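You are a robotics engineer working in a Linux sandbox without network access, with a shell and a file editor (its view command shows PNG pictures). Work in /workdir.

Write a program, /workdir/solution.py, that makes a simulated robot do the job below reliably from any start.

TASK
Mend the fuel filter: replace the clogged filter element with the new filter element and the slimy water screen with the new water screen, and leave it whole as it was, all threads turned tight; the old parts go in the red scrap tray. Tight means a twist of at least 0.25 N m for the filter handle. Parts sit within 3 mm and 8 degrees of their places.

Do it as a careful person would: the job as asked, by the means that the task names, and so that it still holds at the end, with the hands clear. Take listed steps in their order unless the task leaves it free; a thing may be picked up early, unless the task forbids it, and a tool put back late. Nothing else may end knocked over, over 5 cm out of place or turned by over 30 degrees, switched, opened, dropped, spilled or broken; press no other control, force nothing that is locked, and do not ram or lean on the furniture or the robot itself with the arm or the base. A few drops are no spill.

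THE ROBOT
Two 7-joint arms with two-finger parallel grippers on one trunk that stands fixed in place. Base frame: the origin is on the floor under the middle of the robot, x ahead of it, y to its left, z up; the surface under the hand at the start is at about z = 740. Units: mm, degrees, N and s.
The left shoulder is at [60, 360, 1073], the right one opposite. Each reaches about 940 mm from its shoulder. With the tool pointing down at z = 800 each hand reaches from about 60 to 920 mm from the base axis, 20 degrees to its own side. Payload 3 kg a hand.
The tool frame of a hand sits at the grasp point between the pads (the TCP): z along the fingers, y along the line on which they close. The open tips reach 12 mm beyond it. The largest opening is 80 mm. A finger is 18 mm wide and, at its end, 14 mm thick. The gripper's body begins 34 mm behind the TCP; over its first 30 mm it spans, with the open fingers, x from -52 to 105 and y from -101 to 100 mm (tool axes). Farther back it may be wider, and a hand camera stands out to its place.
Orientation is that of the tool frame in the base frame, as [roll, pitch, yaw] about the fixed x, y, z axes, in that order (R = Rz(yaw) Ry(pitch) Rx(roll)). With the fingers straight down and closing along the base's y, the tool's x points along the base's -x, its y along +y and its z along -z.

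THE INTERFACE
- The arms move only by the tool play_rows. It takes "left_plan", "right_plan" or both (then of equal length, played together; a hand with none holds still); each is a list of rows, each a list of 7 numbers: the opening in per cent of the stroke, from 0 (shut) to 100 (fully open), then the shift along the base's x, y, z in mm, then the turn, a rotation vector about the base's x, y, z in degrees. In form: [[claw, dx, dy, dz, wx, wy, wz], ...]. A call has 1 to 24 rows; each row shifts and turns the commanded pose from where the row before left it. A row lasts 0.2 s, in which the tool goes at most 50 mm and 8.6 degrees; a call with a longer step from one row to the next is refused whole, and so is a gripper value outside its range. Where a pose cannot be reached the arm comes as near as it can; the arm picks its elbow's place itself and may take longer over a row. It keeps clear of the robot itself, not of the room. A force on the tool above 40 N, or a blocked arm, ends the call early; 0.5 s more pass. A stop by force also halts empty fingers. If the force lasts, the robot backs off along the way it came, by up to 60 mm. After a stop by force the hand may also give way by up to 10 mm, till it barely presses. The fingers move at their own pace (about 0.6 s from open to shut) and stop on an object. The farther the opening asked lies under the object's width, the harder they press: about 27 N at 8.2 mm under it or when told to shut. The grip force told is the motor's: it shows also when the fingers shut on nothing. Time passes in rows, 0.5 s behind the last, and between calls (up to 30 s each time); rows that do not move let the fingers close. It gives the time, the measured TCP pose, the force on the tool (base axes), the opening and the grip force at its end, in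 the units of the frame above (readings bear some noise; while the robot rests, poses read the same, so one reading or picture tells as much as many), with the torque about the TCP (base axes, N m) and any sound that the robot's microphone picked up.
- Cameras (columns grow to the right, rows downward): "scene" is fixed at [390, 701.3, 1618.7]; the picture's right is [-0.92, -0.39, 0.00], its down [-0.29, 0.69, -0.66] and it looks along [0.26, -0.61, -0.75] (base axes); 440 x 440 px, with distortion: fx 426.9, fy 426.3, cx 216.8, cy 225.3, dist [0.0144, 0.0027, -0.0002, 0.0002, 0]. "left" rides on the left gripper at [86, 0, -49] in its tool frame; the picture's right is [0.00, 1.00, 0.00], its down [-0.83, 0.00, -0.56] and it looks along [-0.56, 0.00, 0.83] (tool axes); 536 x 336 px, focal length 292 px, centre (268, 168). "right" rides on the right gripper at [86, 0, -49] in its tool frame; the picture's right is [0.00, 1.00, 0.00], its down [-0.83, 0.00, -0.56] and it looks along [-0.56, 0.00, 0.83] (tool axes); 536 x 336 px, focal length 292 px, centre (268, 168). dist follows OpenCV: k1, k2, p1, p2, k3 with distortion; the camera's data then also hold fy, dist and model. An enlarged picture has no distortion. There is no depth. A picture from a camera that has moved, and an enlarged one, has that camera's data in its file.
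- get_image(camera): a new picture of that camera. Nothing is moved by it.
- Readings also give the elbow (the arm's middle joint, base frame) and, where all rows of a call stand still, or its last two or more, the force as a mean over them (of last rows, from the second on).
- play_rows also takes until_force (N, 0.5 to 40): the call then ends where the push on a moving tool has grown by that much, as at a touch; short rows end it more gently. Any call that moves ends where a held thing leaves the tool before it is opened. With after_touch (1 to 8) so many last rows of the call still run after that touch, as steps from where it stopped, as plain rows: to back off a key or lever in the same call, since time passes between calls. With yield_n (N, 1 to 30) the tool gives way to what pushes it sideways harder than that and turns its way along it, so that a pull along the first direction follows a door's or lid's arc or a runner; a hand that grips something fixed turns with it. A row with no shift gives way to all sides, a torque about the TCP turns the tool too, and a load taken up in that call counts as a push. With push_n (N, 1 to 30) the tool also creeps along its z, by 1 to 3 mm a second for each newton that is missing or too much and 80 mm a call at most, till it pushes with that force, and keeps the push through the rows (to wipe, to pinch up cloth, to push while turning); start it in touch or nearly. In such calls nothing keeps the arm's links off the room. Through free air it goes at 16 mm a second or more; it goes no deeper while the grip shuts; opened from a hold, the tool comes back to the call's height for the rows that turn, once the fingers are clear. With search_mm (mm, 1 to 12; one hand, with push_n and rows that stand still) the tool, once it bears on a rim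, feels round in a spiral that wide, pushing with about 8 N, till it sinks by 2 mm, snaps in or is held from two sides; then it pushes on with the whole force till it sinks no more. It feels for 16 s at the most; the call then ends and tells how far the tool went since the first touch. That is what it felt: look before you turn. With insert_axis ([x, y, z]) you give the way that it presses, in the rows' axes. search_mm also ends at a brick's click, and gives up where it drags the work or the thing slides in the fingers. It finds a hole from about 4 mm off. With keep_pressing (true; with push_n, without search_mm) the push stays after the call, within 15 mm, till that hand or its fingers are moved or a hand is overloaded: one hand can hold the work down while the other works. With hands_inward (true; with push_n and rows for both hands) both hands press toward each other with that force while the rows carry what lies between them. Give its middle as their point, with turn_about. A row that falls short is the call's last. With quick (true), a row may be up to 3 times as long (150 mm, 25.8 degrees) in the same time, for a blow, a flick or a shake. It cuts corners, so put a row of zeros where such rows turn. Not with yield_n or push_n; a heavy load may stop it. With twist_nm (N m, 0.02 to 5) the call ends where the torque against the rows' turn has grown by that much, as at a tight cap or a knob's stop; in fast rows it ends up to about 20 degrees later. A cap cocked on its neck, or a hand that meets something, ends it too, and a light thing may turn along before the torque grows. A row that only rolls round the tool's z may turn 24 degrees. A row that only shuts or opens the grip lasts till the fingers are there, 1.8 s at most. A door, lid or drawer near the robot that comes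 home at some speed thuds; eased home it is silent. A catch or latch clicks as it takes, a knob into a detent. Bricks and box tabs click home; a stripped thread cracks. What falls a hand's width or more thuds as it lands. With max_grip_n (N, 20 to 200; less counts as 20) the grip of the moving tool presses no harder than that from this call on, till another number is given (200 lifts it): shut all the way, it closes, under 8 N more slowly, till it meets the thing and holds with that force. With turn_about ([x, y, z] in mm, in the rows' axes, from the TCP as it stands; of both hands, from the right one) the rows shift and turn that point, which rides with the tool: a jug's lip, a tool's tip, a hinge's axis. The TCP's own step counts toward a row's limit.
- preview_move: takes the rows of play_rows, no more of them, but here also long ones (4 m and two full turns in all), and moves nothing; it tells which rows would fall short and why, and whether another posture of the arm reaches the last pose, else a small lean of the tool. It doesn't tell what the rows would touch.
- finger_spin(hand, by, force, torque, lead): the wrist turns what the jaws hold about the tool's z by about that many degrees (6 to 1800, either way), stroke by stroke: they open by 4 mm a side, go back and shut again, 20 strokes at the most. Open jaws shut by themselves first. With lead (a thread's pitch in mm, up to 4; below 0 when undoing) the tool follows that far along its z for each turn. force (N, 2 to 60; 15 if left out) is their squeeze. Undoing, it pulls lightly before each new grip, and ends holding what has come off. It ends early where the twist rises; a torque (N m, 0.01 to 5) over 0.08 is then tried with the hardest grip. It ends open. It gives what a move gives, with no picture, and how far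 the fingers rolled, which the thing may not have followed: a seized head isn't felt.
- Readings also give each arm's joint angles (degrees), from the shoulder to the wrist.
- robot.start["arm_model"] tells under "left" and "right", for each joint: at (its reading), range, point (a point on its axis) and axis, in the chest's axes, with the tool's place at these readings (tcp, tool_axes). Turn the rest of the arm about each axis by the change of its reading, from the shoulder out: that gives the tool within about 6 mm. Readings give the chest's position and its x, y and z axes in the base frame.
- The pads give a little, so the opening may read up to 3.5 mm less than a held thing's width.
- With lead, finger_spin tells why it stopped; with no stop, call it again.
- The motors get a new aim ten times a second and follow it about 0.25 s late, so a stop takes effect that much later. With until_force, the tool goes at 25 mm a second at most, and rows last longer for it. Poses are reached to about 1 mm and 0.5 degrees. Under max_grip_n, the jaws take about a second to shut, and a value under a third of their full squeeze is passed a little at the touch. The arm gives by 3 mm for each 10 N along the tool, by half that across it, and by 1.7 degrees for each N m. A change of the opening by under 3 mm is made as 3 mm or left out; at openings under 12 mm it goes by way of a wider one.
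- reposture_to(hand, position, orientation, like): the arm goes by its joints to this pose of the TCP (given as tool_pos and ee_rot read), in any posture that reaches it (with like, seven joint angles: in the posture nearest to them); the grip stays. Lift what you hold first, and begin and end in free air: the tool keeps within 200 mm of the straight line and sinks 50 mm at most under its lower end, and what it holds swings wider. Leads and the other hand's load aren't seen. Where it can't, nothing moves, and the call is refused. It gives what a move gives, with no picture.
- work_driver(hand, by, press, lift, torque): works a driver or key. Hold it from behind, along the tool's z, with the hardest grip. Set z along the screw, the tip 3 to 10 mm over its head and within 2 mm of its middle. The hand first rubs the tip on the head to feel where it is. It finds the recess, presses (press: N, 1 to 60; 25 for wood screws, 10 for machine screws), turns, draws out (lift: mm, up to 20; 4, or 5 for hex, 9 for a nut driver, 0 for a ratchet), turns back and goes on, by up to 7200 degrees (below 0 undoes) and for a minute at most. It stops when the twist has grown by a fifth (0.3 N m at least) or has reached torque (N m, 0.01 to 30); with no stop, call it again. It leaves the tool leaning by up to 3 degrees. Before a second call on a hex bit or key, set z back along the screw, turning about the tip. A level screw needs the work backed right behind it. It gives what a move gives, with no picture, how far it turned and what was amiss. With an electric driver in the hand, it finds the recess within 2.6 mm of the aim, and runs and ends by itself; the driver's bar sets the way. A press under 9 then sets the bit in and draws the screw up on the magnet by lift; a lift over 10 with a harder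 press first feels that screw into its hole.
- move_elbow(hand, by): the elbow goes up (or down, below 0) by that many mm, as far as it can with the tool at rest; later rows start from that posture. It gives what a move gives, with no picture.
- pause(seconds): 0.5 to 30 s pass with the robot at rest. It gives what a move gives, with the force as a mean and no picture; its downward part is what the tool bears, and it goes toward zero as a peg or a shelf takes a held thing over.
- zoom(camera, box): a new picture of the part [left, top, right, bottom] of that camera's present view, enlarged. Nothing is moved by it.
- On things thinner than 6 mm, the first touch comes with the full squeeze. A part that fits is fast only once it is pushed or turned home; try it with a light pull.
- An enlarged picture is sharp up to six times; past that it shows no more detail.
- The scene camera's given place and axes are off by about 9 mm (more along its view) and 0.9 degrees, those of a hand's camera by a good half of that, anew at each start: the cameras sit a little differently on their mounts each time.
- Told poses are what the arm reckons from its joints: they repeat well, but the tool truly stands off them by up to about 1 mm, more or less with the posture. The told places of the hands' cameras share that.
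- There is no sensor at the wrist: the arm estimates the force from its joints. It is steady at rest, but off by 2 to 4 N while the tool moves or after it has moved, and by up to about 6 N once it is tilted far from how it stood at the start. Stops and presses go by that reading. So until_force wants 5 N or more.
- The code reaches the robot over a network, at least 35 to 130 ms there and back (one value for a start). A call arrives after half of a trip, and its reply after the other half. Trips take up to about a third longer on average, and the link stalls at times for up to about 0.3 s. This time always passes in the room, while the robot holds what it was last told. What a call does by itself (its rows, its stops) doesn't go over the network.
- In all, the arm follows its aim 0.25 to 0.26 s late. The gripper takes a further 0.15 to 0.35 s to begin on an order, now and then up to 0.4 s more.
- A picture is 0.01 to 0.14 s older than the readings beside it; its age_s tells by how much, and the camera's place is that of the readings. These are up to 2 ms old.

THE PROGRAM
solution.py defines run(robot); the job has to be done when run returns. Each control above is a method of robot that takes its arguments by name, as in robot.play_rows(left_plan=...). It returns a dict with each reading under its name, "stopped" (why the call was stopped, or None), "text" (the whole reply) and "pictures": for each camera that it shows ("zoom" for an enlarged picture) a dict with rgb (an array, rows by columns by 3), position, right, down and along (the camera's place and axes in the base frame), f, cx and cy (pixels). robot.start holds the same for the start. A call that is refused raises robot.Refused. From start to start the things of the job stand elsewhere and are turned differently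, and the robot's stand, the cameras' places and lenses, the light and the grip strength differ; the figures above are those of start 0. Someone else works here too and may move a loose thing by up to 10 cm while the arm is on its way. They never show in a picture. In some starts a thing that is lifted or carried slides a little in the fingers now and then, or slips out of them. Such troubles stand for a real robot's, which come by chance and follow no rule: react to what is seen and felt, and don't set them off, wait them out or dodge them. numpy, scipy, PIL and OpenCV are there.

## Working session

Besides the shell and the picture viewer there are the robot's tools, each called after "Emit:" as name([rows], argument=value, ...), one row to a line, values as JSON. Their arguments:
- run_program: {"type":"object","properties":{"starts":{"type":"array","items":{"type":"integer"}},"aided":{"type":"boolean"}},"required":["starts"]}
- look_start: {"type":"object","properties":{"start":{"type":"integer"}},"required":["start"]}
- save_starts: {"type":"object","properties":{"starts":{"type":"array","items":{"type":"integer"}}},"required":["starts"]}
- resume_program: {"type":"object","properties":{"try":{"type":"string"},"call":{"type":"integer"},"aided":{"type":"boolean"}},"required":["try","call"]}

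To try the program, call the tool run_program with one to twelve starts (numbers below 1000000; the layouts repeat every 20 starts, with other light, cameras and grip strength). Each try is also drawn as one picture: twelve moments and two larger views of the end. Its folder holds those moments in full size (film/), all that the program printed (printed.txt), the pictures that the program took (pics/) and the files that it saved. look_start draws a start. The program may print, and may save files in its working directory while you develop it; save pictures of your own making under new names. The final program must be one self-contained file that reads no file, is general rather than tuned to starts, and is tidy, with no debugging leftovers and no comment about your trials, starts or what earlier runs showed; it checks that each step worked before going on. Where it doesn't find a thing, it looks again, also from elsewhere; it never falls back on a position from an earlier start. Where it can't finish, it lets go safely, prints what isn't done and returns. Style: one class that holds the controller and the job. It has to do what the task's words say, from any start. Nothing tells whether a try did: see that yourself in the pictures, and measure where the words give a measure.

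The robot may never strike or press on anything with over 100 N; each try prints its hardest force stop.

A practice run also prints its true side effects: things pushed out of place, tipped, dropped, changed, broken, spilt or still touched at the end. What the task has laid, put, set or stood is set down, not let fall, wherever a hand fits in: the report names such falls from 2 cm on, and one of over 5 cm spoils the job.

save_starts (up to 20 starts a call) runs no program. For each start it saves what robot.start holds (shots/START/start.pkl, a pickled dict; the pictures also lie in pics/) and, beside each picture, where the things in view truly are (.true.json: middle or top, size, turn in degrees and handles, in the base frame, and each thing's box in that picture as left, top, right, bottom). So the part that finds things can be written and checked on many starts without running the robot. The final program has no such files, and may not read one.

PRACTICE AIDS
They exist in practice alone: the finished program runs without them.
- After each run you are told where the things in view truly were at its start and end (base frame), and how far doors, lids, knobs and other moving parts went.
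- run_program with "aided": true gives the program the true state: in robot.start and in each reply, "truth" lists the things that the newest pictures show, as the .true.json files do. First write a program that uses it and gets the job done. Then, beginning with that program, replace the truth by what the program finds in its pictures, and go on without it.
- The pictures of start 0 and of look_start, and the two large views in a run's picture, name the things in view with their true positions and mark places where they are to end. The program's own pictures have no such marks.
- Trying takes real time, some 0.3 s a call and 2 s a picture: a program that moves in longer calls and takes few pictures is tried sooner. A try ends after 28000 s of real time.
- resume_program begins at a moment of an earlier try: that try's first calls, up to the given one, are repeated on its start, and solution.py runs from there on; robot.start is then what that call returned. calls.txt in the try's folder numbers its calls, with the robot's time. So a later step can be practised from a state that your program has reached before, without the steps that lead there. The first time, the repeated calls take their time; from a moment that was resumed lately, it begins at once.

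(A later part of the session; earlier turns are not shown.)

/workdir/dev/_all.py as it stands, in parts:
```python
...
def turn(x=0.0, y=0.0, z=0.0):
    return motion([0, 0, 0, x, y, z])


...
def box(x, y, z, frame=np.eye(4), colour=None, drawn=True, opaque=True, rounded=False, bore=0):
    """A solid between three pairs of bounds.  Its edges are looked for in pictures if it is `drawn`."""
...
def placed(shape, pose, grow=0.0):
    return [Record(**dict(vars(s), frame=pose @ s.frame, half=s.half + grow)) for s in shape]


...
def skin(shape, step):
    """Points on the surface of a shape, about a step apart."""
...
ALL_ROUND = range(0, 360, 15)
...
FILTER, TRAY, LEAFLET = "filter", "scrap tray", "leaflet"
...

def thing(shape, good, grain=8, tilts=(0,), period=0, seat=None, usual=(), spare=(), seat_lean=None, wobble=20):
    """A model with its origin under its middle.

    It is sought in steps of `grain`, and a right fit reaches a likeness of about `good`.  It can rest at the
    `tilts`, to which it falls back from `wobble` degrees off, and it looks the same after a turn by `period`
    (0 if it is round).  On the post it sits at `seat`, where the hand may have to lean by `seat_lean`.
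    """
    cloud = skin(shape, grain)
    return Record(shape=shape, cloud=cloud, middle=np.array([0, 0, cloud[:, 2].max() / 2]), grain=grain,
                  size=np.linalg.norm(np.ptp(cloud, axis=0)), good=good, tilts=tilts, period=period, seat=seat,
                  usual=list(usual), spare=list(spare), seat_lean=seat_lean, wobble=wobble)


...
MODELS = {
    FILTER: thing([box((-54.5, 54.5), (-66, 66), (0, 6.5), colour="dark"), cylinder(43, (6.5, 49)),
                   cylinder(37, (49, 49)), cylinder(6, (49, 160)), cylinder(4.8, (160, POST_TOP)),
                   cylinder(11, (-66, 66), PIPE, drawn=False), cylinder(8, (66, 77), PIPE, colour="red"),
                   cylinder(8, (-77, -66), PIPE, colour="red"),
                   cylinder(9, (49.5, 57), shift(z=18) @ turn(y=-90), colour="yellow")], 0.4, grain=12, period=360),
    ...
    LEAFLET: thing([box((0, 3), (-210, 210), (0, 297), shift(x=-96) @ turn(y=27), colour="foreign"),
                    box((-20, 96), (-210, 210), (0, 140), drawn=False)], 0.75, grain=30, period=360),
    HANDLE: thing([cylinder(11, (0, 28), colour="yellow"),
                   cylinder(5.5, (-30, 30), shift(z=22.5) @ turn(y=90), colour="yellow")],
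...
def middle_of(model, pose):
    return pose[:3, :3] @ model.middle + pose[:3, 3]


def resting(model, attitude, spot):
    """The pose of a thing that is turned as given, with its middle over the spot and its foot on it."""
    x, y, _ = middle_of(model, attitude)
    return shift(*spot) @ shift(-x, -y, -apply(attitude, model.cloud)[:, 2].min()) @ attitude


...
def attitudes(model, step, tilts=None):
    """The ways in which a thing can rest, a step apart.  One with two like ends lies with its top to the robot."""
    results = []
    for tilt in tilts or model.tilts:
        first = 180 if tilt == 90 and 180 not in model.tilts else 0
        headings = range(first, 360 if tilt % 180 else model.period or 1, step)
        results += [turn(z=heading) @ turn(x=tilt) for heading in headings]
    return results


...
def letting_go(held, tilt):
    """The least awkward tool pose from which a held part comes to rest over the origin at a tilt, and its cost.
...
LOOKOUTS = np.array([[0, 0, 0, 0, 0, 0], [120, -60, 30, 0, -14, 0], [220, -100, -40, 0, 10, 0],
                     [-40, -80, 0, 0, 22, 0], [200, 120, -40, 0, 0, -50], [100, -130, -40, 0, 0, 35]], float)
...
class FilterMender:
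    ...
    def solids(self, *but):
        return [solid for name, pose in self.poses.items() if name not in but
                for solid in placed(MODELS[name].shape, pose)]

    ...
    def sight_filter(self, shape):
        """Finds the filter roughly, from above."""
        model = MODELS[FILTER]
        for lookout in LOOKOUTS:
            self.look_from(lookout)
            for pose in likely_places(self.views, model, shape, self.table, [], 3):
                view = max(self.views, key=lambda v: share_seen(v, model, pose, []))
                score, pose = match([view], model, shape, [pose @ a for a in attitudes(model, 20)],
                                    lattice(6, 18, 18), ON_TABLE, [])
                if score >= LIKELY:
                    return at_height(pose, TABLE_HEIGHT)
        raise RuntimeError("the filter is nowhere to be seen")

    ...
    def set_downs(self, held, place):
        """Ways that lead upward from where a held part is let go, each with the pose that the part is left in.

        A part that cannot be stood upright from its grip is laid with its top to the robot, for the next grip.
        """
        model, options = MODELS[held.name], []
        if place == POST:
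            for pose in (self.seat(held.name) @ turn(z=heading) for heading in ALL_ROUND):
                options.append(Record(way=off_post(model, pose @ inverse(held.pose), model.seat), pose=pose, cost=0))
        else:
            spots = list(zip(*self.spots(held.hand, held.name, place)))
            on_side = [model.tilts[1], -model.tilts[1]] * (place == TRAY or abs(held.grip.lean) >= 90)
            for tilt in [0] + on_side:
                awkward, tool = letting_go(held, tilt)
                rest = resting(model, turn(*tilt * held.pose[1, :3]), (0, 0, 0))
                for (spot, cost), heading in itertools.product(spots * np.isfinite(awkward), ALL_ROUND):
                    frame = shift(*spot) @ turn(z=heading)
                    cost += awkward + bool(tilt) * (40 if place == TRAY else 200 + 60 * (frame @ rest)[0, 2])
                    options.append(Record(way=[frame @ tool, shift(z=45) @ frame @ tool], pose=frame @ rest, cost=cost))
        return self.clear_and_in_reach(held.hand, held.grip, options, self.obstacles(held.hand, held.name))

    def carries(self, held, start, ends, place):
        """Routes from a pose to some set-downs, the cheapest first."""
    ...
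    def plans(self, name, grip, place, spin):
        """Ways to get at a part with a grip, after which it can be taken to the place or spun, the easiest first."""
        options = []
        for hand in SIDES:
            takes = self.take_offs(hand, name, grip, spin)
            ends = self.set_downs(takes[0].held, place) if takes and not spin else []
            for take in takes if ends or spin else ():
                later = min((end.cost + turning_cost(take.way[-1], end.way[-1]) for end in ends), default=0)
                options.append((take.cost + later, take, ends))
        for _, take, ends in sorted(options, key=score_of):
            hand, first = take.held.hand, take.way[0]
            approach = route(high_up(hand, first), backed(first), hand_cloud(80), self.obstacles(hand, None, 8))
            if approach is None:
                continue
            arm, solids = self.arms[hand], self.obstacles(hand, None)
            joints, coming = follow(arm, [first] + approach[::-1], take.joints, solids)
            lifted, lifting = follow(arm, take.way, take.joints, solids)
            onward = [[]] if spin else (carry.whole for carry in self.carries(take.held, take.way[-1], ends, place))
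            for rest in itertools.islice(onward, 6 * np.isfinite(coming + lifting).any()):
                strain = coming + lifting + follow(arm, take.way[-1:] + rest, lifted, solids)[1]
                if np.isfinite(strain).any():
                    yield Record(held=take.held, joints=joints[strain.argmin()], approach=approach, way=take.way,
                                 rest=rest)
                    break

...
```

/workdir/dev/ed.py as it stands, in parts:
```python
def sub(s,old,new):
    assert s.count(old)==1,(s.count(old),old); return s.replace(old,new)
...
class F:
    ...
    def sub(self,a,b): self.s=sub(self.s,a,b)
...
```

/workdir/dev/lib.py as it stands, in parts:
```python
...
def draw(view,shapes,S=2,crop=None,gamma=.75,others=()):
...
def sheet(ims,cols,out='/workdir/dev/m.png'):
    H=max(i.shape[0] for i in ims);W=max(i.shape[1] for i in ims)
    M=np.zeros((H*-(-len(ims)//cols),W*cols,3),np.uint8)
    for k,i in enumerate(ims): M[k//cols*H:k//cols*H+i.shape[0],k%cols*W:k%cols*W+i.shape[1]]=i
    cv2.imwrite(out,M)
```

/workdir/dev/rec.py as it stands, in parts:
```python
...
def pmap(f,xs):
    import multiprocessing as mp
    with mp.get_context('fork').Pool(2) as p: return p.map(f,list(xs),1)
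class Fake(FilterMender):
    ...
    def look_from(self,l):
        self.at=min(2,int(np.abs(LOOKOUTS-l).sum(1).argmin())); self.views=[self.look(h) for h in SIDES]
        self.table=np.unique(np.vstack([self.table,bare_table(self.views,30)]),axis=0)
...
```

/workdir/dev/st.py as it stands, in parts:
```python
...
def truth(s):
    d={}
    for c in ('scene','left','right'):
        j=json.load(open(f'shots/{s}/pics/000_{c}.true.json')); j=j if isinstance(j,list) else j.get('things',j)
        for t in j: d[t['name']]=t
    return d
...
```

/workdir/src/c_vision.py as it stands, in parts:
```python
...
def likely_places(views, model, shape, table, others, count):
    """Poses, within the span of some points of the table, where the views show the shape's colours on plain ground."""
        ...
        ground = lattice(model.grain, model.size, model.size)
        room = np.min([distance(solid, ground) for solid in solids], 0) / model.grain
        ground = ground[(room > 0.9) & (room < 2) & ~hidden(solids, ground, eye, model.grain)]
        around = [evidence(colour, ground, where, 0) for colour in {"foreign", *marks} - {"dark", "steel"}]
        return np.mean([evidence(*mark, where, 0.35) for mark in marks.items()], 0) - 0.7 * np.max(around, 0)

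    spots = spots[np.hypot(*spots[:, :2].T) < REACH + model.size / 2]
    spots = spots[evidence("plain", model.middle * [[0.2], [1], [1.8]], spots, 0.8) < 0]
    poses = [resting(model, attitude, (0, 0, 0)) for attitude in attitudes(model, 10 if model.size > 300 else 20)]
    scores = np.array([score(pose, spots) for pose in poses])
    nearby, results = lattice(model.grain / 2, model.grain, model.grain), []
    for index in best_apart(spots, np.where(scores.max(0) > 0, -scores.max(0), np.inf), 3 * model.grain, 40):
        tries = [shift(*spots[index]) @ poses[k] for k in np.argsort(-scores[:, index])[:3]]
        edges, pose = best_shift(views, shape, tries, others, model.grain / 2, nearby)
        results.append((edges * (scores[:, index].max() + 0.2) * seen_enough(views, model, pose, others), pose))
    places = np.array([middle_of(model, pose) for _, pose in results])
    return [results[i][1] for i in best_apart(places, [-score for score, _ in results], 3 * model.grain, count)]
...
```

```bash
cd /workdir && sed -n 292,420p src/e_job.py
```

```text
                                    lattice(6, 18, 18), ON_TABLE, [])
                if score >= LIKELY:
                    return at_height(pose, TABLE_HEIGHT)
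        raise RuntimeError("the filter is nowhere to be seen")

    def measure_filter(self):
        """Views the filter from close by and from all sides, which also tells how the cameras sit on the hands."""
        shape = MODELS[FILTER].shape + placed(MODELS[HANDLE].shape[:1], shift(z=MODELS[HANDLE].seat))
        shape += [solid for name in CLOGGED[:-1] for solid in placed(MODELS[name].shape, shift(z=MODELS[name].seat))]
        rough, views = self.sight_filter(shape), []
        for hand in SIDES:
            for heading, lean, away in ((90, 18, 255), (0, 12, 330), (0, 30, 230), (-60, 18, 255)):
                lens = shift(*middle_of(MODELS[FILTER], rough)) @ turn(y=-lean) @ turn(z=heading) @ turn(y=146)
                self.play(hand, self.steps_to(hand, lens @ shift(z=-away) @ inverse(LENS), 45, 8))
                views.append(self.look_closely(hand))
            self.go_home(hand)
        score, pose, mounts = calibrate(views, shape, rough)
        if score < LIKELY:
            raise RuntimeError("the filter could not be measured")
        self.poses[FILTER], self.mounts = pose, mounts
        self.poses.update({name: self.seat(name) for name in CLOGGED})
        self.sight_part(HANDLE, *(remounted(view, mounts[view.hand]) for view in views))

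    def sight_post(self, view):
        """The shift from where the filter is known to stand to where this hand, in this posture, sees it."""
        shape, others = self.assembly()
        pose = fit([view], shape, self.poses[FILTER], [2, 2, 0.1, 0.01, 0.01, 0.05], others)
        return shift(*(pose - self.poses[FILTER])[:2, 3])

    def sight_part(self, name, *views):
        """Takes a close look at a part that ought to be right before the hand, and forgets its place if it is not."""
        score, pose = self.recognise(name, views, self.near_guess(name, self.poses.pop(name), 15))
        if score >= LIKELY:
            self.note(name, pose)
        return score >= LIKELY

    def sight_held(self, view):
        """Looks how the held part lies between the pads; True if that is about as it was thought."""
        held = self.held
        score, change = slide_in_hand(from_tool(view, fingers(self.width(held.hand))), MODELS[held.name], held.pose)
        slid = score >= LIKELY and apart(np.eye(4), change) > 4.5
        if slid:
            held.pose = change @ held.pose
        return not slid

    def sight_tray(self, view):
        """Looks for the tray round its last place; True if it is still there."""
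        before, views = self.poses[TRAY], [view, self.look(other_than(view.hand))]
        if self.recognise(TRAY, views, self.near_guess(TRAY, before, 3))[0] >= LIKELY:
            return True
        turned = [before @ turn(z=angle) for angle in range(-30, 31, 10)]
        score, pose = self.recognise(TRAY, views, (turned, lattice(10, 120, 120), ON_TABLE))
        if score < LIKELY:
            del self.poses[TRAY]
            raise RuntimeError("the tray is not where it was")
        self.poses[TRAY] = pose
        return False

    def in_tray(self, point):
        return TRAY in self.poses and (np.abs(apply(inverse(self.poses[TRAY]), point[None])) < [90, 60, 45]).all()

    def is_at(self, name, place):
        if name not in self.poses:
            return False
        if place == TRAY:
            return self.in_tray(middle_of(MODELS[name], self.poses[name]))
        return gap(self.poses[name], self.seat(name)) < SEATED + THREAD_LENGTH * (name == HANDLE)

    # ---------------------------------------------------------------------------------------- planning

    def obstacles(self, hand, part, margin=0):
        """What a hand must not touch, but for one part.  The filter is known best and gets the least room."""
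        solids = placed(HAND_BODY, high_up(other_than(hand), DOWN), 25)
        solids.append(box((0, 1500), (-900, 900), (0, TABLE_HEIGHT + 1 + margin)))
        for name in self.poses.keys() - {part}:
            room = 0 if self.on_post(name) else {TRAY: np.array([4, 4, 0]), LEAFLET: 15}.get(name, 7)
            solids += placed(MODELS[name].shape, self.poses[name], room + margin)
        return solids

    def spots(self, hand, name, place):
        """Points of the tray or the table where a part can be stood, and their costs."""
        model, base = MODELS[name], self.poses[FILTER]
        if place == TRAY:
            inside = lattice(1, 2, 1) * [27, 24, 0] + [0, 0, TRAY_FLOOR]
            spots, others = apply(self.poses[TRAY], inside), self.solids(name, TRAY)
            costs, least = np.abs(inside[:, :2]) @ [-0.2, 0.3], 38
        else:
            lanes = [box((0, 280), (-70, 70), (0, 50), shift(*base[:3, 3]) @ turn(z=way)) for way in (-120, 120)]
            spots, others = bare_table(self.views, 80), self.solids(name) + lanes
            costs = 0.05 * np.linalg.norm(spots[:, :2] - high_up(hand, DOWN)[:2, 3], axis=1)
            least = model.size / 2 + 15
        room = np.min([distance(solid, spots + [0, 0, 15]) for solid in others], 0)
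        costs += 0.4 * np.maximum(100 + model.middle[2] - room, 0) + 0.12 * np.linalg.norm(spots - base[:3, 3], axis=1)
        chosen = best_apart(spots, np.where(room > least, costs, np.inf), 20 if place == TRAY else 70, 6)
        return spots[chosen], costs[chosen]

    def clear_and_in_reach(self, hand, grip, options, solids):
        """Those options whose way begins where the open hand can get to, with the postures for it."""
        for back in (0, 35, 80):
            poses = [option.way[0] @ shift(z=-back) for option in options]
            hits = collides(hand_cloud(opening_for(grip)), poses, solids) if options else []
            options = [option for option, hit in zip(options, hits) if not hit]
        postures = postures_for(self.arms[hand], [option.way[0] for option in options], solids) if options else ()
        for option, joints, strain in zip(options, *postures):
            option.joints, option.cost = joints[np.isfinite(strain)], option.cost + strain.min()
        return [option for option in options if np.isfinite(option.cost)]

    def take_offs(self, hand, name, grip, spin):
        """Ways from where a part is pinched up into free air, or else round the post by `spin`."""
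        model, pose, options = MODELS[name], self.poses[name], []
        for azimuth in grip.azimuths:
            grasp = grasp_pose(grip, azimuth)
            tool = levelled(pose @ grasp)
            rise = 0 if self.on_post(name) else rise_for(tool, apply(pose, model.cloud)[:, 2].min())
            if apart(tool, pose @ grasp) > (7.5 if len(grip.azimuths) > 2 else 15) or rise > 7 or not points_down(tool):
                continue
            if spin:
                way = [tool @ turn(z=-angle) for angle in np.linspace(0, spin, 4)]
            elif self.on_post(name):
                upright = at_height(self.seat(name), pose[2, 3]) @ turn(z=rolled(self.seat(name), pose))
                way = off_post(model, upright @ grasp, pose[2, 3] - self.poses[FILTER][2, 3])
                way[0] = pose @ inverse(upright) @ way[0]
            else:
                way = [shift(z=rise) @ tool, shift(z=45) @ tool]
            lie = shift(*-rise * tool[2, :3]) @ inverse(grasp_pose(grip, grip.azimuths[0]))
            options.append(Record(way=way, held=Record(hand=hand, name=name, grip=grip, pose=lie), cost=0))
        return self.clear_and_in_reach(hand, grip, options, self.obstacles(hand, name) + placed(model.shape, pose))

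    def set_downs(self, held, place):
```

```bash
cd /workdir && cat dev/log.py dev/rec.py dev/tfind.py dev/tplan.py dev/ed.py dev/build.py; ls runs dev
```

```text
import pickle, time, traceback
np.set_printoptions(precision=1, suppress=True, linewidth=200)
LOG = open('log.txt', 'w')
def say(*a):
    print(*a, file=LOG, flush=True)
_match = match
def match(views, model, *a):
    r = _match(views, model, *a)
    LAST.append(r[0])
    return r
LAST = []
class Logged(FilterMender):
    n = 0; truth = {}; calls = 0
    def call(self, control, **k):
        r = super().call(control, **k)
        self.calls += 1
        for t in r.get('truth') or []:
            self.truth[t['name'].replace('red ', '')] = dict(t, t=r.get('t'))
        if control in ('get_image', 'zoom'):
            self.n += 1
            st = {a: b for a, b in self.state.items() if a not in ('pictures', 'arm_model', 'text')}
            pickle.dump(dict(pic=list(r['pictures'].values())[0], hand=k['camera'], box=k.get('box'), truth=dict(self.truth), state=st, tones=self.tones,
                             mounts=self.mounts, poses=dict(self.poses), held=self.held and vars(self.held) | dict(grip=vars(self.held.grip))), open(f'v{self.n:03d}.pkl', 'wb'))
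        if control == 'play_rows':
            h = 'left' if 'left_plan' in k else 'right'
            if r.get('stopped') or 'push_n' in k or 'sound' in r['text'].lower():
                say(f"   [{self.calls}] t={r['t']:.0f} {h} z={r[h+'_tool_pos']} F={r[h+'_ft_force']} Tz={r[h+'_torque'][2]} w={r[h+'_gripper_width']}", {a: b for a, b in k.items() if 'plan' not in a}, (r.get('stopped') or '')[:70],
                    [l[:100] for l in r['text'].splitlines() if 'sound' in l.lower()] or '')
        if control == 'preview_move' and 'fall short' in r['text']:
            say('   preview:', r['text'][:200])
        return r
    def err(self, name, pose):
        t = self.truth.get(name)
        if t is None or pose is None: return None
        m = MODELS[name]
        if name == TRAY and 'top' in t: return apply(pose, np.array([[0, 0, 4.]]))[0] - t['top']
        c = pose[:3, :3] @ [0, 0, t['size'][2] / 2] + pose[:3, 3] if not t.get('tilt') or t['tilt'] < 20 else middle_of(m, pose)
        return np.r_[c - t['centre'], tilt_of(pose) - (t.get('tilt') or 0)]
    def recognise(self, name, views, guess):
        s, p = super().recognise(name, views, guess)
        say(f'  rec v{self.n} {name} n={len(views)} s={s:.2f} at', middle_of(MODELS[name], p), 'err', self.err(name, p))
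        return s, p
    def measure_filter(self):
        LAST.clear()
        super().measure_filter()
        say('filter', self.poses[FILTER][:3, 3], 'err', self.err(OLD_ELEMENT, self.seat(OLD_ELEMENT)), 'scores', np.round(np.array(LAST) * 100), {h: difference(np.eye(4), m) for h, m in self.mounts.items()})
    def sight_post(self, view):
        d = super().sight_post(view); say('  post shift', d[:2, 3]); return d
    def sight_held(self, view):
        LAST.clear(); before = self.held.pose
        r = super().sight_held(view)
        say(f'  held v{self.n} {self.held.name} ok={r} scores', np.round(np.array(LAST) * 100), 'change', difference(before, self.held.pose), 'err', self.err(self.held.name, self.tool(self.held.hand) @ self.held.pose))
        return r
    def choose(self, name, grips, place, spin=0):
        t = time.process_time(); p = super().choose(name, grips, place, spin)
        say(f"[{self.calls}] t={self.state['t']:.0f} plan {name} -> {place} cpu={time.process_time()-t:.1f}", p and (p.held.hand, p.held.grip.lean, round(np.degrees(np.arctan2(*p.way[0][1::-1, 0]))), p.joints.round().tolist(), p.rest and p.rest[-2][:3, 3]))
        return p
    def pinch(self, hand, name, grip):
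        try: super().pinch(hand, name, grip)
        finally:
            if name != HANDLE or self.width(hand) > 26: say('  pinch', name, self.width(hand), self.state[hand + '_grasp_force'], self.state[hand + '_ft_force'])
    def release(self, pose):
        h = self.held.hand
        say('  release', self.held.name, self.tool(h)[:3, 3], self.state[h + '_ft_force'])
        super().release(pose)
    def let_go(self):
        say('MISHAP', traceback.format_exc().strip().splitlines()[-1], f'[{self.calls}]')
        super().let_go()
def run(robot):
    m = Logged(robot); m.truth = {t['name'].replace('red ', ''): t for t in robot.start.get('truth') or []}
    m.mend()
    say('end t', m.state['t'], 'cpu', time.process_time(), 'calls', m.calls, 'pics', m.n)
exec(open('/workdir/dev/lib.py').read())
def load(run,n):
    d=pickle.load(open(f'/workdir/runs/{run}/v{n:03d}.pkl','rb')); return d
def toolof(st,h):
    T=shift(*st[h+'_tool_pos']); T[:3,:3]=Rotation.from_euler('xyz',st[h+'_ee_rot'],degrees=True).as_matrix(); return T
def viewof(d,mount=None):
    h,st=d['hand'],d['state']
    blinds=[s for side in SIDES for s in placed(fingers(st[side+'_gripper_width'])+HAND_BODY*(side!=h),toolof(st,side))]
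    if d['held']: blinds+=placed(MODELS[d['held']['name']].shape,toolof(st,d['held']['hand'])@d['held']['pose'])
    return make_view(h,toolof(st,h),d['pic'],d['tones'][h],d['mounts'][h] if mount is None else mount,blinds)
WHOLE=MODELS[FILTER].shape+[s for n in CLOGGED[:-1] for s in placed(MODELS[n].shape,shift(z=MODELS[n].seat))]
def Fof(d): return shift(*d['truth'][OLD_SCREEN]['centre'][:2],740)
import os
def runof(s): return sorted(glob.glob(f'/workdir/runs/01[56]_start{s}'))[-1].split('/')[-1]
def allviews(run):
    return [load(run,int(f[-7:-4])) for f in sorted(glob.glob(f'/workdir/runs/{run}/v*.pkl'))]
def pmap(f,xs):
    import multiprocessing as mp
    with mp.get_context('fork').Pool(2) as p: return p.map(f,list(xs),1)
class Fake(FilterMender):
    def __init__(self,s):
        ds=allviews(runof(s)); k=[i for i,d in enumerate(ds) if FILTER in d['poses']][0]
        st=pickle.load(open(f'/workdir/shots/{s%20}/start.pkl','rb')); super().__init__(Record(start=st))
        self.poses[FILTER],self.mounts=pickle.load(open('/workdir/dev/cal.pkl','rb'))[s]
        self.poses.update({n:self.seat(n) for n in CLOGGED}); self.truth=ds[-1]['truth']
        self.sets=[dict(zip(SIDES,ds[k+2*i:k+2*i+2])) for i in range(3)]; self.at=0; self.log=[]; self.look_from(LOOKOUTS[0])
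    def look_from(self,l):
        self.at=min(2,int(np.abs(LOOKOUTS-l).sum(1).argmin())); self.views=[self.look(h) for h in SIDES]
        self.table=np.unique(np.vstack([self.table,bare_table(self.views,30)]),axis=0)
    def look(self,hand,part=None):
        d=dict(self.sets[self.at][hand])
        if part:
            p=dict(d['pic']); S=536/(part[2]-part[0])
            p['rgb']=cv2.warpAffine(p['rgb'],np.array([[S,0,(.5-part[0])*S-.5],[0,S,(.5-part[1])*S-.5]]),(536,336),flags=cv2.INTER_CUBIC)
            p.update(f=p['f']*S,cx=(p['cx']-part[0])*S,cy=(p['cy']-part[1])*S); d['pic']=p
        return viewof(d,self.mounts[hand])
    def recognise(self,name,views,guess):
        s,p=super().recognise(name,views,guess); self.log.append((name,self.at,s*ramp(max(share_seen(v,MODELS[name],p,self.solids(name)) for v in self.views),0,.85),p)); return s,p
    def true_xy(self,name):
        t=self.truth.get(name); return None if t is None else np.array((t.get('top') or t['centre'])[:2])
def true_centre(t): return np.array(t['centre'],float)
def heldviews(pattern):
    out=[]
    for r in sorted(glob.glob('/workdir/runs/'+pattern)):
        r=r.split('/')[-1]
        for f in sorted(glob.glob(f'/workdir/runs/{r}/v*.pkl')):
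            d=pickle.load(open(f,'rb'))
            if d['held'] and d['held']['hand']==d['hand'] and d['box'] is None: out.append((r,int(f[-7:-4]),d))
    return out
def nominal(d):
    g=d['held']['grip']; return inverse(grasp_pose(Record(**g),g['azimuths'][0]))
exec(open('/workdir/dev/rec.py').read())
def one(s):
    m=Fake(s); out=f'{s} '; ims=[]
    for name in (LEAFLET,TRAY,NEW_SCREEN,NEW_ELEMENT):
        m.log=[]; t=time.time(); ok=m.find(name,LOOKOUTS[int(name==LEAFLET):3]); T=m.true_xy(name)
        out+=f'| {name[-7:]} {time.time()-t:.0f}s '+' '.join(f"{at}:{100*sc:.0f}"+('' if T is None else '*' if np.linalg.norm(middle_of(MODELS[name],p)[:2]-T)<(25 if name==LEAFLET else 6) else 'x') for _,at,sc,p in m.log[:7])+' '
    m.look_from(LOOKOUTS[1]); out+=str((np.r_[m.table.min(0)[:2],m.table.max(0)[:2]]-np.tile(m.poses[FILTER][:2,3],2)).round(-1).astype(int))
    return out,cv2.resize(draw(m.views[0],[placed(MODELS[n].shape,p) for n,p in m.poses.items() if n in (LEAFLET,TRAY)],1),None,fx=.75,fy=.75,interpolation=cv2.INTER_AREA),m.poses
res=pmap(one,range(20,40))
for r in res: print(r[0])
sheet([r[1] for r in res],4); pickle.dump({s:r[2] for s,r in zip(range(20,40),res)},open('dev/poses.pkl','wb'))
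exec(open('/workdir/dev/rec.py').read())
P=pickle.load(open('dev/poses.pkl','rb'))
def desc(p): return f"{p.held.hand[0]}{p.held.grip.lean}/{round(np.degrees(np.arctan2(*p.way[0][1::-1,0])))}"
class Sim(Fake):
    out=''
    def survey(self): pass
    def choose(self,name,grips,place,spin=0):
        t=time.time(); p=next((p for g in grips for p in self.plans(name,g,place,spin)),None); dt=time.time()-t
        self.out+=f"|{name.split()[-1][:3]}>{str(place)[:2]} {desc(p) if p else 'NONE'}{f' {dt:.0f}s' if dt>4 else ''}"
        return p
    def pick_up(self,p): self.held=p.held; self.at_=p.way[-1]; del self.poses[p.held.name]
    def deliver(self,place):
        h=self.held; self.held=None; c=next(self.carries(h,self.at_,self.set_downs(h,place),place)); self.note(h.name,c.pose)
        if place==ASIDE: self.out+=f' {c.pose[0,3]:.0f},{c.pose[1,3]:.0f}'+(f' T{tilt_of(c.pose):.0f}' if tilt_of(c.pose)>1 else '')
    def unscrew(self):
        p=self.choose(HANDLE,MODELS[HANDLE].usual,None,180); self.pick_up(p); self.at_=shift(z=25)@self.at_; self.deliver(ASIDE)
    def tighten(self): self.choose(HANDLE,MODELS[HANDLE].usual,None,-200); self.tight=True
def one(s):
    m=Sim(s); m.poses=dict(P[s]); m.look_from(LOOKOUTS[0]); t=time.time()
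    try:
        for k in range(20):
            if not m.advance(): break
    except (RuntimeError,StopIteration) as e: m.out+=f' !!{e!r}'
    return f'{s} {time.time()-t:.0f}s '+m.out
if __name__=='__main__':
    for r in pmap(one,[int(a) for a in sys.argv[1:]] or range(20,40)): print(r)
def sub(s,old,new):
    assert s.count(old)==1,(s.count(old),old); return s.replace(old,new)
def cut(s,a,b,new):
    i=s.index(a); j=s.index(b,i) if b else len(s); return s[:i]+new+s[j:]
import glob
class F:
    def __init__(self,k): self.p=glob.glob(f'/workdir/src/{k}_*.py')[0] if len(k)==1 else '/workdir/'+k
    def __enter__(self): self.s=open(self.p).read(); return self
    def sub(self,a,b): self.s=sub(self.s,a,b)
    def cut(self,a,b,c): self.s=cut(self.s,a,b,c)
    def __exit__(self,t,*a):
        if t is None: open(self.p,'w').write(self.s)
# usage: build.py [extra dev files...]  -> solution.py
import glob,sys
src=''.join(open(f).read() for f in sorted(glob.glob('/workdir/src/*.py')))
for f in sys.argv[1:]: src+='\n\n'+open('/workdir/dev/'+f).read()
compile(src,'solution.py','exec'); open('/workdir/solution.py','w').write(src)
print(len(src.splitlines()),'lines')
dev:
_all.py
base.py
base2.py
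build.py
cal.pkl
cal.py
cal2.pkl
col.py
collect.py
collect2.py
dims.py
dims2.py
ed.py
exp012.py
kin.py
lib.py
log.py
m.png
m2.png
map.py
mont.py
poses.pkl
rec.py
scenesA.png
scenesB.png
src_v1
st.py
t.py
t2.py
tab.py
tfind.py
tplan.py

runs:
002_start1
003_start5
004_start5
005_start5
006_start25
007_start5
008_start5
009_start5
010_start12
010_start25
010_start4
010_start5
010_start6
010_start7
011_start7
012_start7
013_start2
013_start3
013_start8
013_start9
014_start0
014_start3
015_start20
015_start21
015_start22
015_start23
015_start24
015_start25
015_start26
015_start27
015_start28
015_start29
015_start30
015_start31
016_start31
016_start32
016_start33
016_start34
016_start35
016_start36
016_start37
016_start38
016_start39
017_start28
018_start20
018_start25
019_start20
019_start23
019_start25
019_start34
```

```bash
cd /workdir && export OMP_NUM_THREADS=1 OPENBLAS_NUM_THREADS=1 && cat dev/lib.py && python - <<'E'
exec(open('dev/ed.py').read())
with F('e') as f:
    f.sub('''                awkward, tool = letting_go(held, tilt)
                rest = resting(model, turn(*tilt * held.pose[1, :3]), (0, 0, 0))
                for (spot, cost), heading in itertools.product(spots * np.isfinite(awkward), ALL_ROUND):
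''','''                awkward, tool = letting_go(held, tilt)
                if tool is None:
                    continue
                rest = resting(model, turn(*tilt * held.pose[1, :3]), (0, 0, 0))
                for (spot, cost), heading in itertools.product(spots, ALL_ROUND):
''')
    f.sub('''            onward = [[]] if spin else (carry.whole for carry in self.carries(take.held, take.way[-1], ends, place))
            for rest in itertools.islice(onward, 6 * np.isfinite(coming + lifting).any()):
''','''            if np.isinf(coming + lifting).all():
                continue
            onward = [[]] if spin else (carry.whole for carry in self.carries(take.held, take.way[-1], ends, place))
            for rest in itertools.islice(onward, 6):
''')
E
time python dev/tplan.py
```

```text
import glob,pickle,json,sys,time
src=''.join(open(f).read() for f in sorted(glob.glob('/workdir/src/*.py')))
exec(compile(src,'/workdir/dev/_all.py','exec')); open('/workdir/dev/_all.py','w').write(src)
np.set_printoptions(precision=1,suppress=True,linewidth=160)
def rgb_of(view):
    L,b,g=np.moveaxis(view.image,-1,0); G=L+g/1.5*2/3; s=3*L-G
    return np.clip(np.dstack([(s+b/1.5)/2,G,(s-b/1.5)/2]),0,255).astype(np.uint8)
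def draw(view,shapes,S=2,crop=None,gamma=.75,others=()):
    im=cv2.resize((255*(rgb_of(view)/255)**gamma).astype(np.uint8),None,fx=S,fy=S,interpolation=cv2.INTER_CUBIC)
    allp=[]
    for sh in shapes:
        p,px,n=seen_outline(view,sh,list(others),4); o,c=find_edges(view,px,n,2); allp.append(px)
        for q,ok in zip((px+.5)*S,(c>.3)&(abs(o)<1.2)): cv2.circle(im,(int(q[0]),int(q[1])),1,(0,255,0) if ok else (0,0,255),-1)
    if crop:
        px=np.vstack(allp)
        if len(px)==0: return np.zeros((crop,crop,3),np.uint8)
        c=(px.min(0)+px.max(0))/2*S; r=max(np.ptp(px,axis=0).max()*S/2*1.3,20)
        im=cv2.warpAffine(im,np.array([[1,0,r-c[0]],[0,1,r-c[1]]])*crop/(2*r),(crop,crop),flags=cv2.INTER_LINEAR)
    return im
def sheet(ims,cols,out='/workdir/dev/m.png'):
    H=max(i.shape[0] for i in ims);W=max(i.shape[1] for i in ims)
    M=np.zeros((H*-(-len(ims)//cols),W*cols,3),np.uint8)
    for k,i in enumerate(ims): M[k//cols*H:k//cols*H+i.shape[0],k%cols*W:k%cols*W+i.shape[1]]=i
    cv2.imwrite(out,M)
20 13s |han>No l0/0 450,-110|cov>ta r0/165 520,-370|pla>ta r0/165 450,-250|ele>sc l50/15|scr>sc l25/0|scr>po l50/-64|ele>po r50/0|pla>po l0/165|cov>po r0/165|han>po l0/180|han>No l0/-180
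21 11s |han>No l0/0 500,60|cov>ta l0/-165 500,400|pla>ta l0/0 450,170|ele>sc l50/15|scr>sc l25/-60|scr>po r50/51|ele>po l50/-68|pla>po l0/-135|cov>po l0/-165|han>po l0/180|han>No l0/-180
22 11s |han>No l0/0 440,10|cov>ta r0/0 780,-210|pla>ta r0/-105 450,-330|ele>sc l50/15|scr>sc l25/30|scr>po l50/-6|ele>po r50/83|pla>po r0/-105|cov>po r0/-150|han>po l0/180|han>No l0/-180
23 16s |han>No l0/0 690,340|cov>ta r0/0 760,-190|pla>ta r0/165 450,-280|ele>sc l50/75|scr>sc NONE|scr>ta l45/-47 660,460|scr>sc NONE|ele>ta r50/-26 650,-310|scr>sc l25/-60|scr>po l50/-60|ele>po r50/-30|pla>po r0/165|cov>po r0/30|han>po l0/180|han>No l0/-180
24 10s |han>No l0/0 640,320|cov>ta r0/0 790,-240|pla>ta r0/150 460,-390|ele>sc l50/-90|scr>sc l25/15|scr>po r50/-49|ele>po l50/-94|pla>po r0/45|cov>po r0/135|han>po l0/180|han>No l0/-180
25 9s |han>No l0/0 440,10|cov>ta r0/165 510,-420|pla>ta r0/165 440,-310|ele>sc l50/15|scr>sc l25/-120|scr>po r50/-32|ele>po r50/112|pla>po r0/165|cov>po r0/165|han>po l0/180|han>No l0/-180
26 13s |han>No l0/0 460,-40|cov>ta r0/0 760,-290|pla>ta r0/120 720,-190|ele>sc l50/15|scr>sc l25/0|scr>po r45/64|ele>po r50/56|pla>po r0/-105|cov>po r0/135|han>po l0/0|han>No l0/180
27 14s |han>No l0/0 470,290|cov>ta r0/105 810,-250|pla>ta r0/0 670,-400|ele>sc l50/15|scr>sc l25/30|scr>po NONE|scr>ta r50/105 460,-440|scr>po r50/-60|ele>po r50/-49|pla>po r0/-120|cov>po r0/105|han>po l0/180|han>No l0/180
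28 9s |han>No l0/0 450,10|cov>ta r0/0 790,-190|pla>ta r0/0 680,-280|ele>sc l50/30|scr>sc l25/45|scr>po l50/0|ele>po r50/98|pla>po r0/-135|cov>po r0/-135|han>po l0/180|han>No l0/-180
29 10s |han>No r0/180 520,-100|cov>ta r0/165 460,-210|pla>ta r0/0 480,10|ele>sc l50/-60|scr>sc l25/-15|scr>po r50/-13|ele>po r50/45|pla>po r0/135|cov>po r0/165|han>po r0/0|han>No r0/0
30 8s |han>No l0/0 470,-30|cov>ta r0/-135 830,-300|pla>ta r0/0 450,-130|ele>sc l50/-45|scr>sc NONE|ele>ta r50/79 450,-370|scr>sc NONE !!RuntimeError('neither hand can take the slimy water screen')
31 11s |han>No l0/0 470,-30|cov>ta r0/0 520,-450|pla>ta r0/0 460,-130|ele>sc l50/15|scr>sc l25/0|scr>po r50/-21|ele>po r50/38|pla>po l0/75|cov>po r0/-105|han>po l0/0|han>No l0/180
32 1s |han>No l0/0 !!StopIteration()
33 13s |han>No l0/0 460,60|cov>ta r0/0 780,-190|pla>ta r0/165 450,-280|ele>sc l50/30|scr>sc l25/-60|scr>po NONE|scr>ta r0/-41 660,-280|scr>po r50/60|ele>po r50/-49|pla>po r0/165|cov>po r0/120|han>po l0/180|han>No l0/-180
34 22s |han>No l0/0 550,110|cov>ta l-10/105 480,360|pla>ta l0/135 490,220|ele>sc l50/15|scr>sc l25/0|scr>po r50/62|ele>po l50/-71|pla>po l0/135|cov>po l-10/105 10s|han>po l0/180|han>No l0/-180
35 11s |han>No l0/0 450,10|cov>ta r0/-30 820,-220|pla>ta r0/150 450,-330|ele>sc l50/15|scr>sc l25/-120|scr>po r50/-26|ele>po r50/79|pla>po r0/150|cov>po r0/-30|han>po l0/180|han>No l0/-180
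36 13s |han>No l0/0 460,10|cov>ta r0/0 800,-220|pla>ta l0/150 740,170|ele>sc l50/15|scr>sc l25/0|scr>po NONE|scr>ta r0/-43 670,-300|scr>po r50/60|ele>po r50/45|pla>po l0/150|cov>po r0/-150|han>po l0/180|han>No l0/-180
37 23s |han>No r0/180 570,-50|cov>ta r-10/180 480,-170|pla>ta r0/-150 500,-320|ele>sc l50/-45|scr>sc l25/0|scr>po r50/-30|ele>po r50/-22|pla>po r0/-150|cov>po r-10/180 11s|han>po r0/180|han>No r0/0
38 9s |han>No l0/0 450,10|cov>ta r0/-45 810,-160|pla>ta r0/150 450,-330|ele>sc l50/15|scr>sc l25/-60|scr>po l50/6|ele>po r50/68|pla>po r0/150|cov>po r0/-45|han>po l0/0|han>No l0/180
39 12s |han>No l0/0 480,-40|cov>ta r0/0 800,-320|pla>ta r0/0 450,-140|ele>sc l50/15|scr>sc r25/-30|scr>po r50/66|ele>po r50/-15|pla>po l0/135|cov>po r0/135|han>po l0/180|han>No l0/-180
real	2m5.040s
user	4m0.480s
sys	0m1.593s
```

```bash
cd /workdir && export OMP_NUM_THREADS=1 OPENBLAS_NUM_THREADS=1 && cat > dev/t.py <<'E'
exec(open('/workdir/dev/rec.py').read())
def one(s):
    m=Fake(s); m.look_from(LOOKOUTS[1]); 
    c=likely_places(m.views,MODELS[LEAFLET],MODELS[LEAFLET].shape,m.table,m.solids(LEAFLET),4)
    t=m.truth.get(LEAFLET)
    out=f"{s} true {t and t['centre']} {t and t.get('yaw')} "+' '.join(f"({middle_of(MODELS[LEAFLET],p)[0]:.0f},{middle_of(MODELS[LEAFLET],p)[1]:.0f},{np.degrees(np.arctan2(p[1,0],p[0,0])):.0f})" for p in c)
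    return out,np.hstack([draw(v,[placed(MODELS[LEAFLET].shape,p) for p in c[:1]],1) for v in m.views])
res=pmap(one,[23,28,30,32,38,20])
for r in res: print(r[0])
sheet([cv2.resize(r[1],None,fx=.75,fy=.75,interpolation=cv2.INTER_AREA) for r in res],2)
E
python dev/t.py
```

```text
23 true [920.0, 301.0, 873.0] -86.0 (990,390,180) (795,465,-150) (855,-90,180) (885,180,-170)
28 true [872.0, 370.0, 873.0] -83.0 (855,40,-170) (885,460,0) (675,415,-170) (990,205,-150)
30 true [930.0, 268.0, 873.0] -89.0 (800,430,-150) (875,-155,170) (935,400,0) (890,-20,-170)
32 true [919.0, 177.0, 873.0] -96.0 (875,-45,180) (875,-135,180) (995,-30,-130) (860,285,180)
38 true [905.0, 188.0, 873.0] -91.0 (980,130,180) (860,-80,180) (950,-200,-150) (770,130,-150)
20 true [1036.0, 164.0, 873.0] -92.0 (1040,220,-170) (905,-245,160) (920,-155,180) (890,-35,-170)
```

View /workdir/dev/m.png

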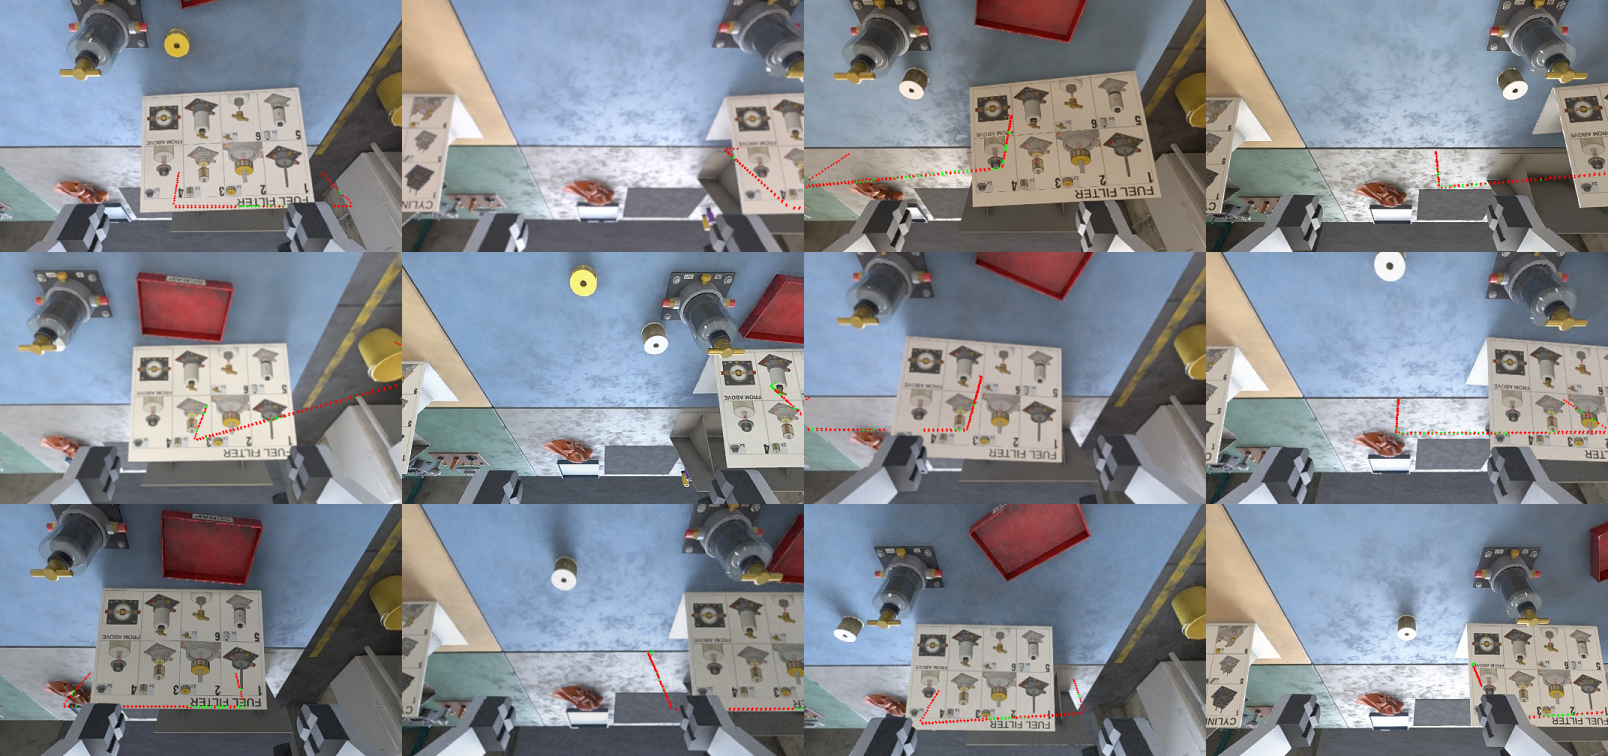

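```bash
cd /workdir && export OMP_NUM_THREADS=1 OPENBLAS_NUM_THREADS=1 && python - <<'E'
exec(open('dev/ed.py').read())
with F('b') as f:
    f.sub('''def thing(shape, good, grain=8, tilts=(0,), period=0, seat=None, usual=(), spare=(), seat_lean=None, wobble=20):
    """A model with its origin under its middle.

    It is sought in steps of `grain`, and a right fit reaches a likeness of about `good`.  It can rest at the
    `tilts`, to which it falls back from `wobble` degrees off, and it looks the same after a turn by `period`
    (0 if it is round).  On the post it sits at `seat`, where the hand may have to lean by `seat_lean`.
    """
    cloud = skin(shape, grain)
    return Record(shape=shape, cloud=cloud, middle=np.array([0, 0, cloud[:, 2].max() / 2]), grain=grain,
                  size=np.linalg.norm(np.ptp(cloud, axis=0)), good=good, tilts=tilts, period=period, seat=seat,
                  usual=list(usual), spare=list(spare), seat_lean=seat_lean, wobble=wobble)
''','''def thing(shape, good, grain=8, tilts=(0,), wobble=20, period=0, headings=(), seat=None, seat_lean=None, usual=(),
          spare=()):
    """A model with its origin under its middle.

    It is sought in steps of `grain`, and a right fit reaches a likeness of about `good`.  It can rest at the
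    `tilts`, to which it falls back from `wobble` degrees off.  It looks the same after a turn by `period` (0 if
    it is round), and it is turned any way unless `headings` are given.  On the post it sits at `seat`, where the
    hand may have to lean by `seat_lean`.  It is taken with the `usual` grips, or else with the `spare` ones.
    """
    cloud = skin(shape, grain)
    return Record(shape=shape, cloud=cloud, middle=np.array([0, 0, cloud[:, 2].max() / 2]), good=good, grain=grain,
                  size=np.linalg.norm(np.ptp(cloud, axis=0)), tilts=tilts, wobble=wobble, period=period,
                  headings=headings, seat=seat, seat_lean=seat_lean, usual=list(usual), spare=list(spare))
''')
    f.sub('''                    box((-20, 96), (-210, 210), (0, 140), drawn=False)], 0.75, grain=30, period=360),''',
'''                    box((-20, 96), (-210, 210), (0, 140), drawn=False)],
                   0.75, grain=30, period=360, headings=range(-40, 41, 10)),''')
    f.sub('''        headings = range(first, 360 if tilt % 180 else model.period or 1, step)''','''        headings = model.headings or range(first, 360 if tilt % 180 else model.period or 1, step)''')
with F('c') as f:
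    f.sub('attitudes(model, 10 if model.size > 300 else 20)','attitudes(model, 20)')
E
time python dev/tfind.py
```

```text
20 | leaflet 9s 1:114* | ap tray 3s 0:111* |  screen 2s 0:115* | element 9s 0:91* [-340 -570  400  570]
21 | leaflet 9s 1:98* | ap tray 6s 0:98x |  screen 2s 0:84* | element 12s 0:118* [-340 -570  400  580]
22 | leaflet 4s 1:103* | ap tray 4s 0:109* |  screen 2s 0:111* | element 8s 0:118* [-250 -570  400  580]
23 | leaflet 4s 1:110* | ap tray 5s 0:122* |  screen 2s 0:116* | element 8s 0:124* [-240 -570  400  570]
24 | leaflet 4s 1:92* | ap tray 5s 0:113* |  screen 1s 0:112* | element 6s 0:107* [-240 -570  390  570]
25 | leaflet 6s 1:99* | ap tray 3s 0:112* |  screen 2s 1:107* | element 10s 0:113* [-250 -570  400  580]
26 | leaflet 6s 1:93* | ap tray 4s 0:114* |  screen 2s 0:90* | element 8s 0:134* [-230 -580  400  570]
27 | leaflet 5s 1:96* | ap tray 3s 0:110* |  screen 1s 0:96* | element 6s 0:130* [-240 -570  400  580]
28 | leaflet 4s 1:95* | ap tray 2s 0:108* |  screen 1s 0:132* | element 7s 0:109* [-240 -570  400  570]
29 | leaflet 3s 1:118* | ap tray 4s 0:102* |  screen 2s 0:115* | element 8s 0:129* [-340 -580  400  570]
30 | leaflet 5s 1:111* | ap tray 5s 0:107* |  screen 1s 0:109* | element 7s 0:135* [-290 -570  390  580]
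31 | leaflet 5s 1:112* | ap tray 2s 0:109* |  screen 2s 1:95* | element 6s 0:94* [-290 -570  390  570]
32 | leaflet 5s 1:96* | ap tray 3s 0:117* |  screen 1s 0:107* | element 6s 0:133* [-240 -570  410  580]
33 | leaflet 3s 1:97* | ap tray 3s 0:106* |  screen 2s 0:78* 0:94* | element 7s 0:113* [-240 -570  390  570]
34 | leaflet 5s 1:115* | ap tray 3s 0:125* |  screen 1s 0:85* | element 7s 0:125* [-370 -570  400  580]
35 | leaflet 4s 1:89* | ap tray 2s 0:112* |  screen 1s 0:106* | element 7s 0:112* [-240 -570  400  570]
36 | leaflet 5s 1:89* | ap tray 3s 0:111* |  screen 4s 0:74* 0:73* 0:84* | element 8s 0:113* [-230 -570  400  580]
37 | leaflet 4s 1:115 | ap tray 4s 0:103* |  screen 6s 1:60* 1:5x 2:74* 2:69* | element 7s 0:108* [-370 -570  400  570]
38 | leaflet 4s 1:105* | ap tray 5s 0:89* |  screen 2s 0:113* | element 8s 0:126* [-250 -570  390  570]
39 | leaflet 6s 1:108* | ap tray 4s 0:115* |  screen 2s 0:109* | element 6s 0:106* [-300 -570  400  570]
real	3m7.579s
user	6m5.183s
sys	0m1.655s
```

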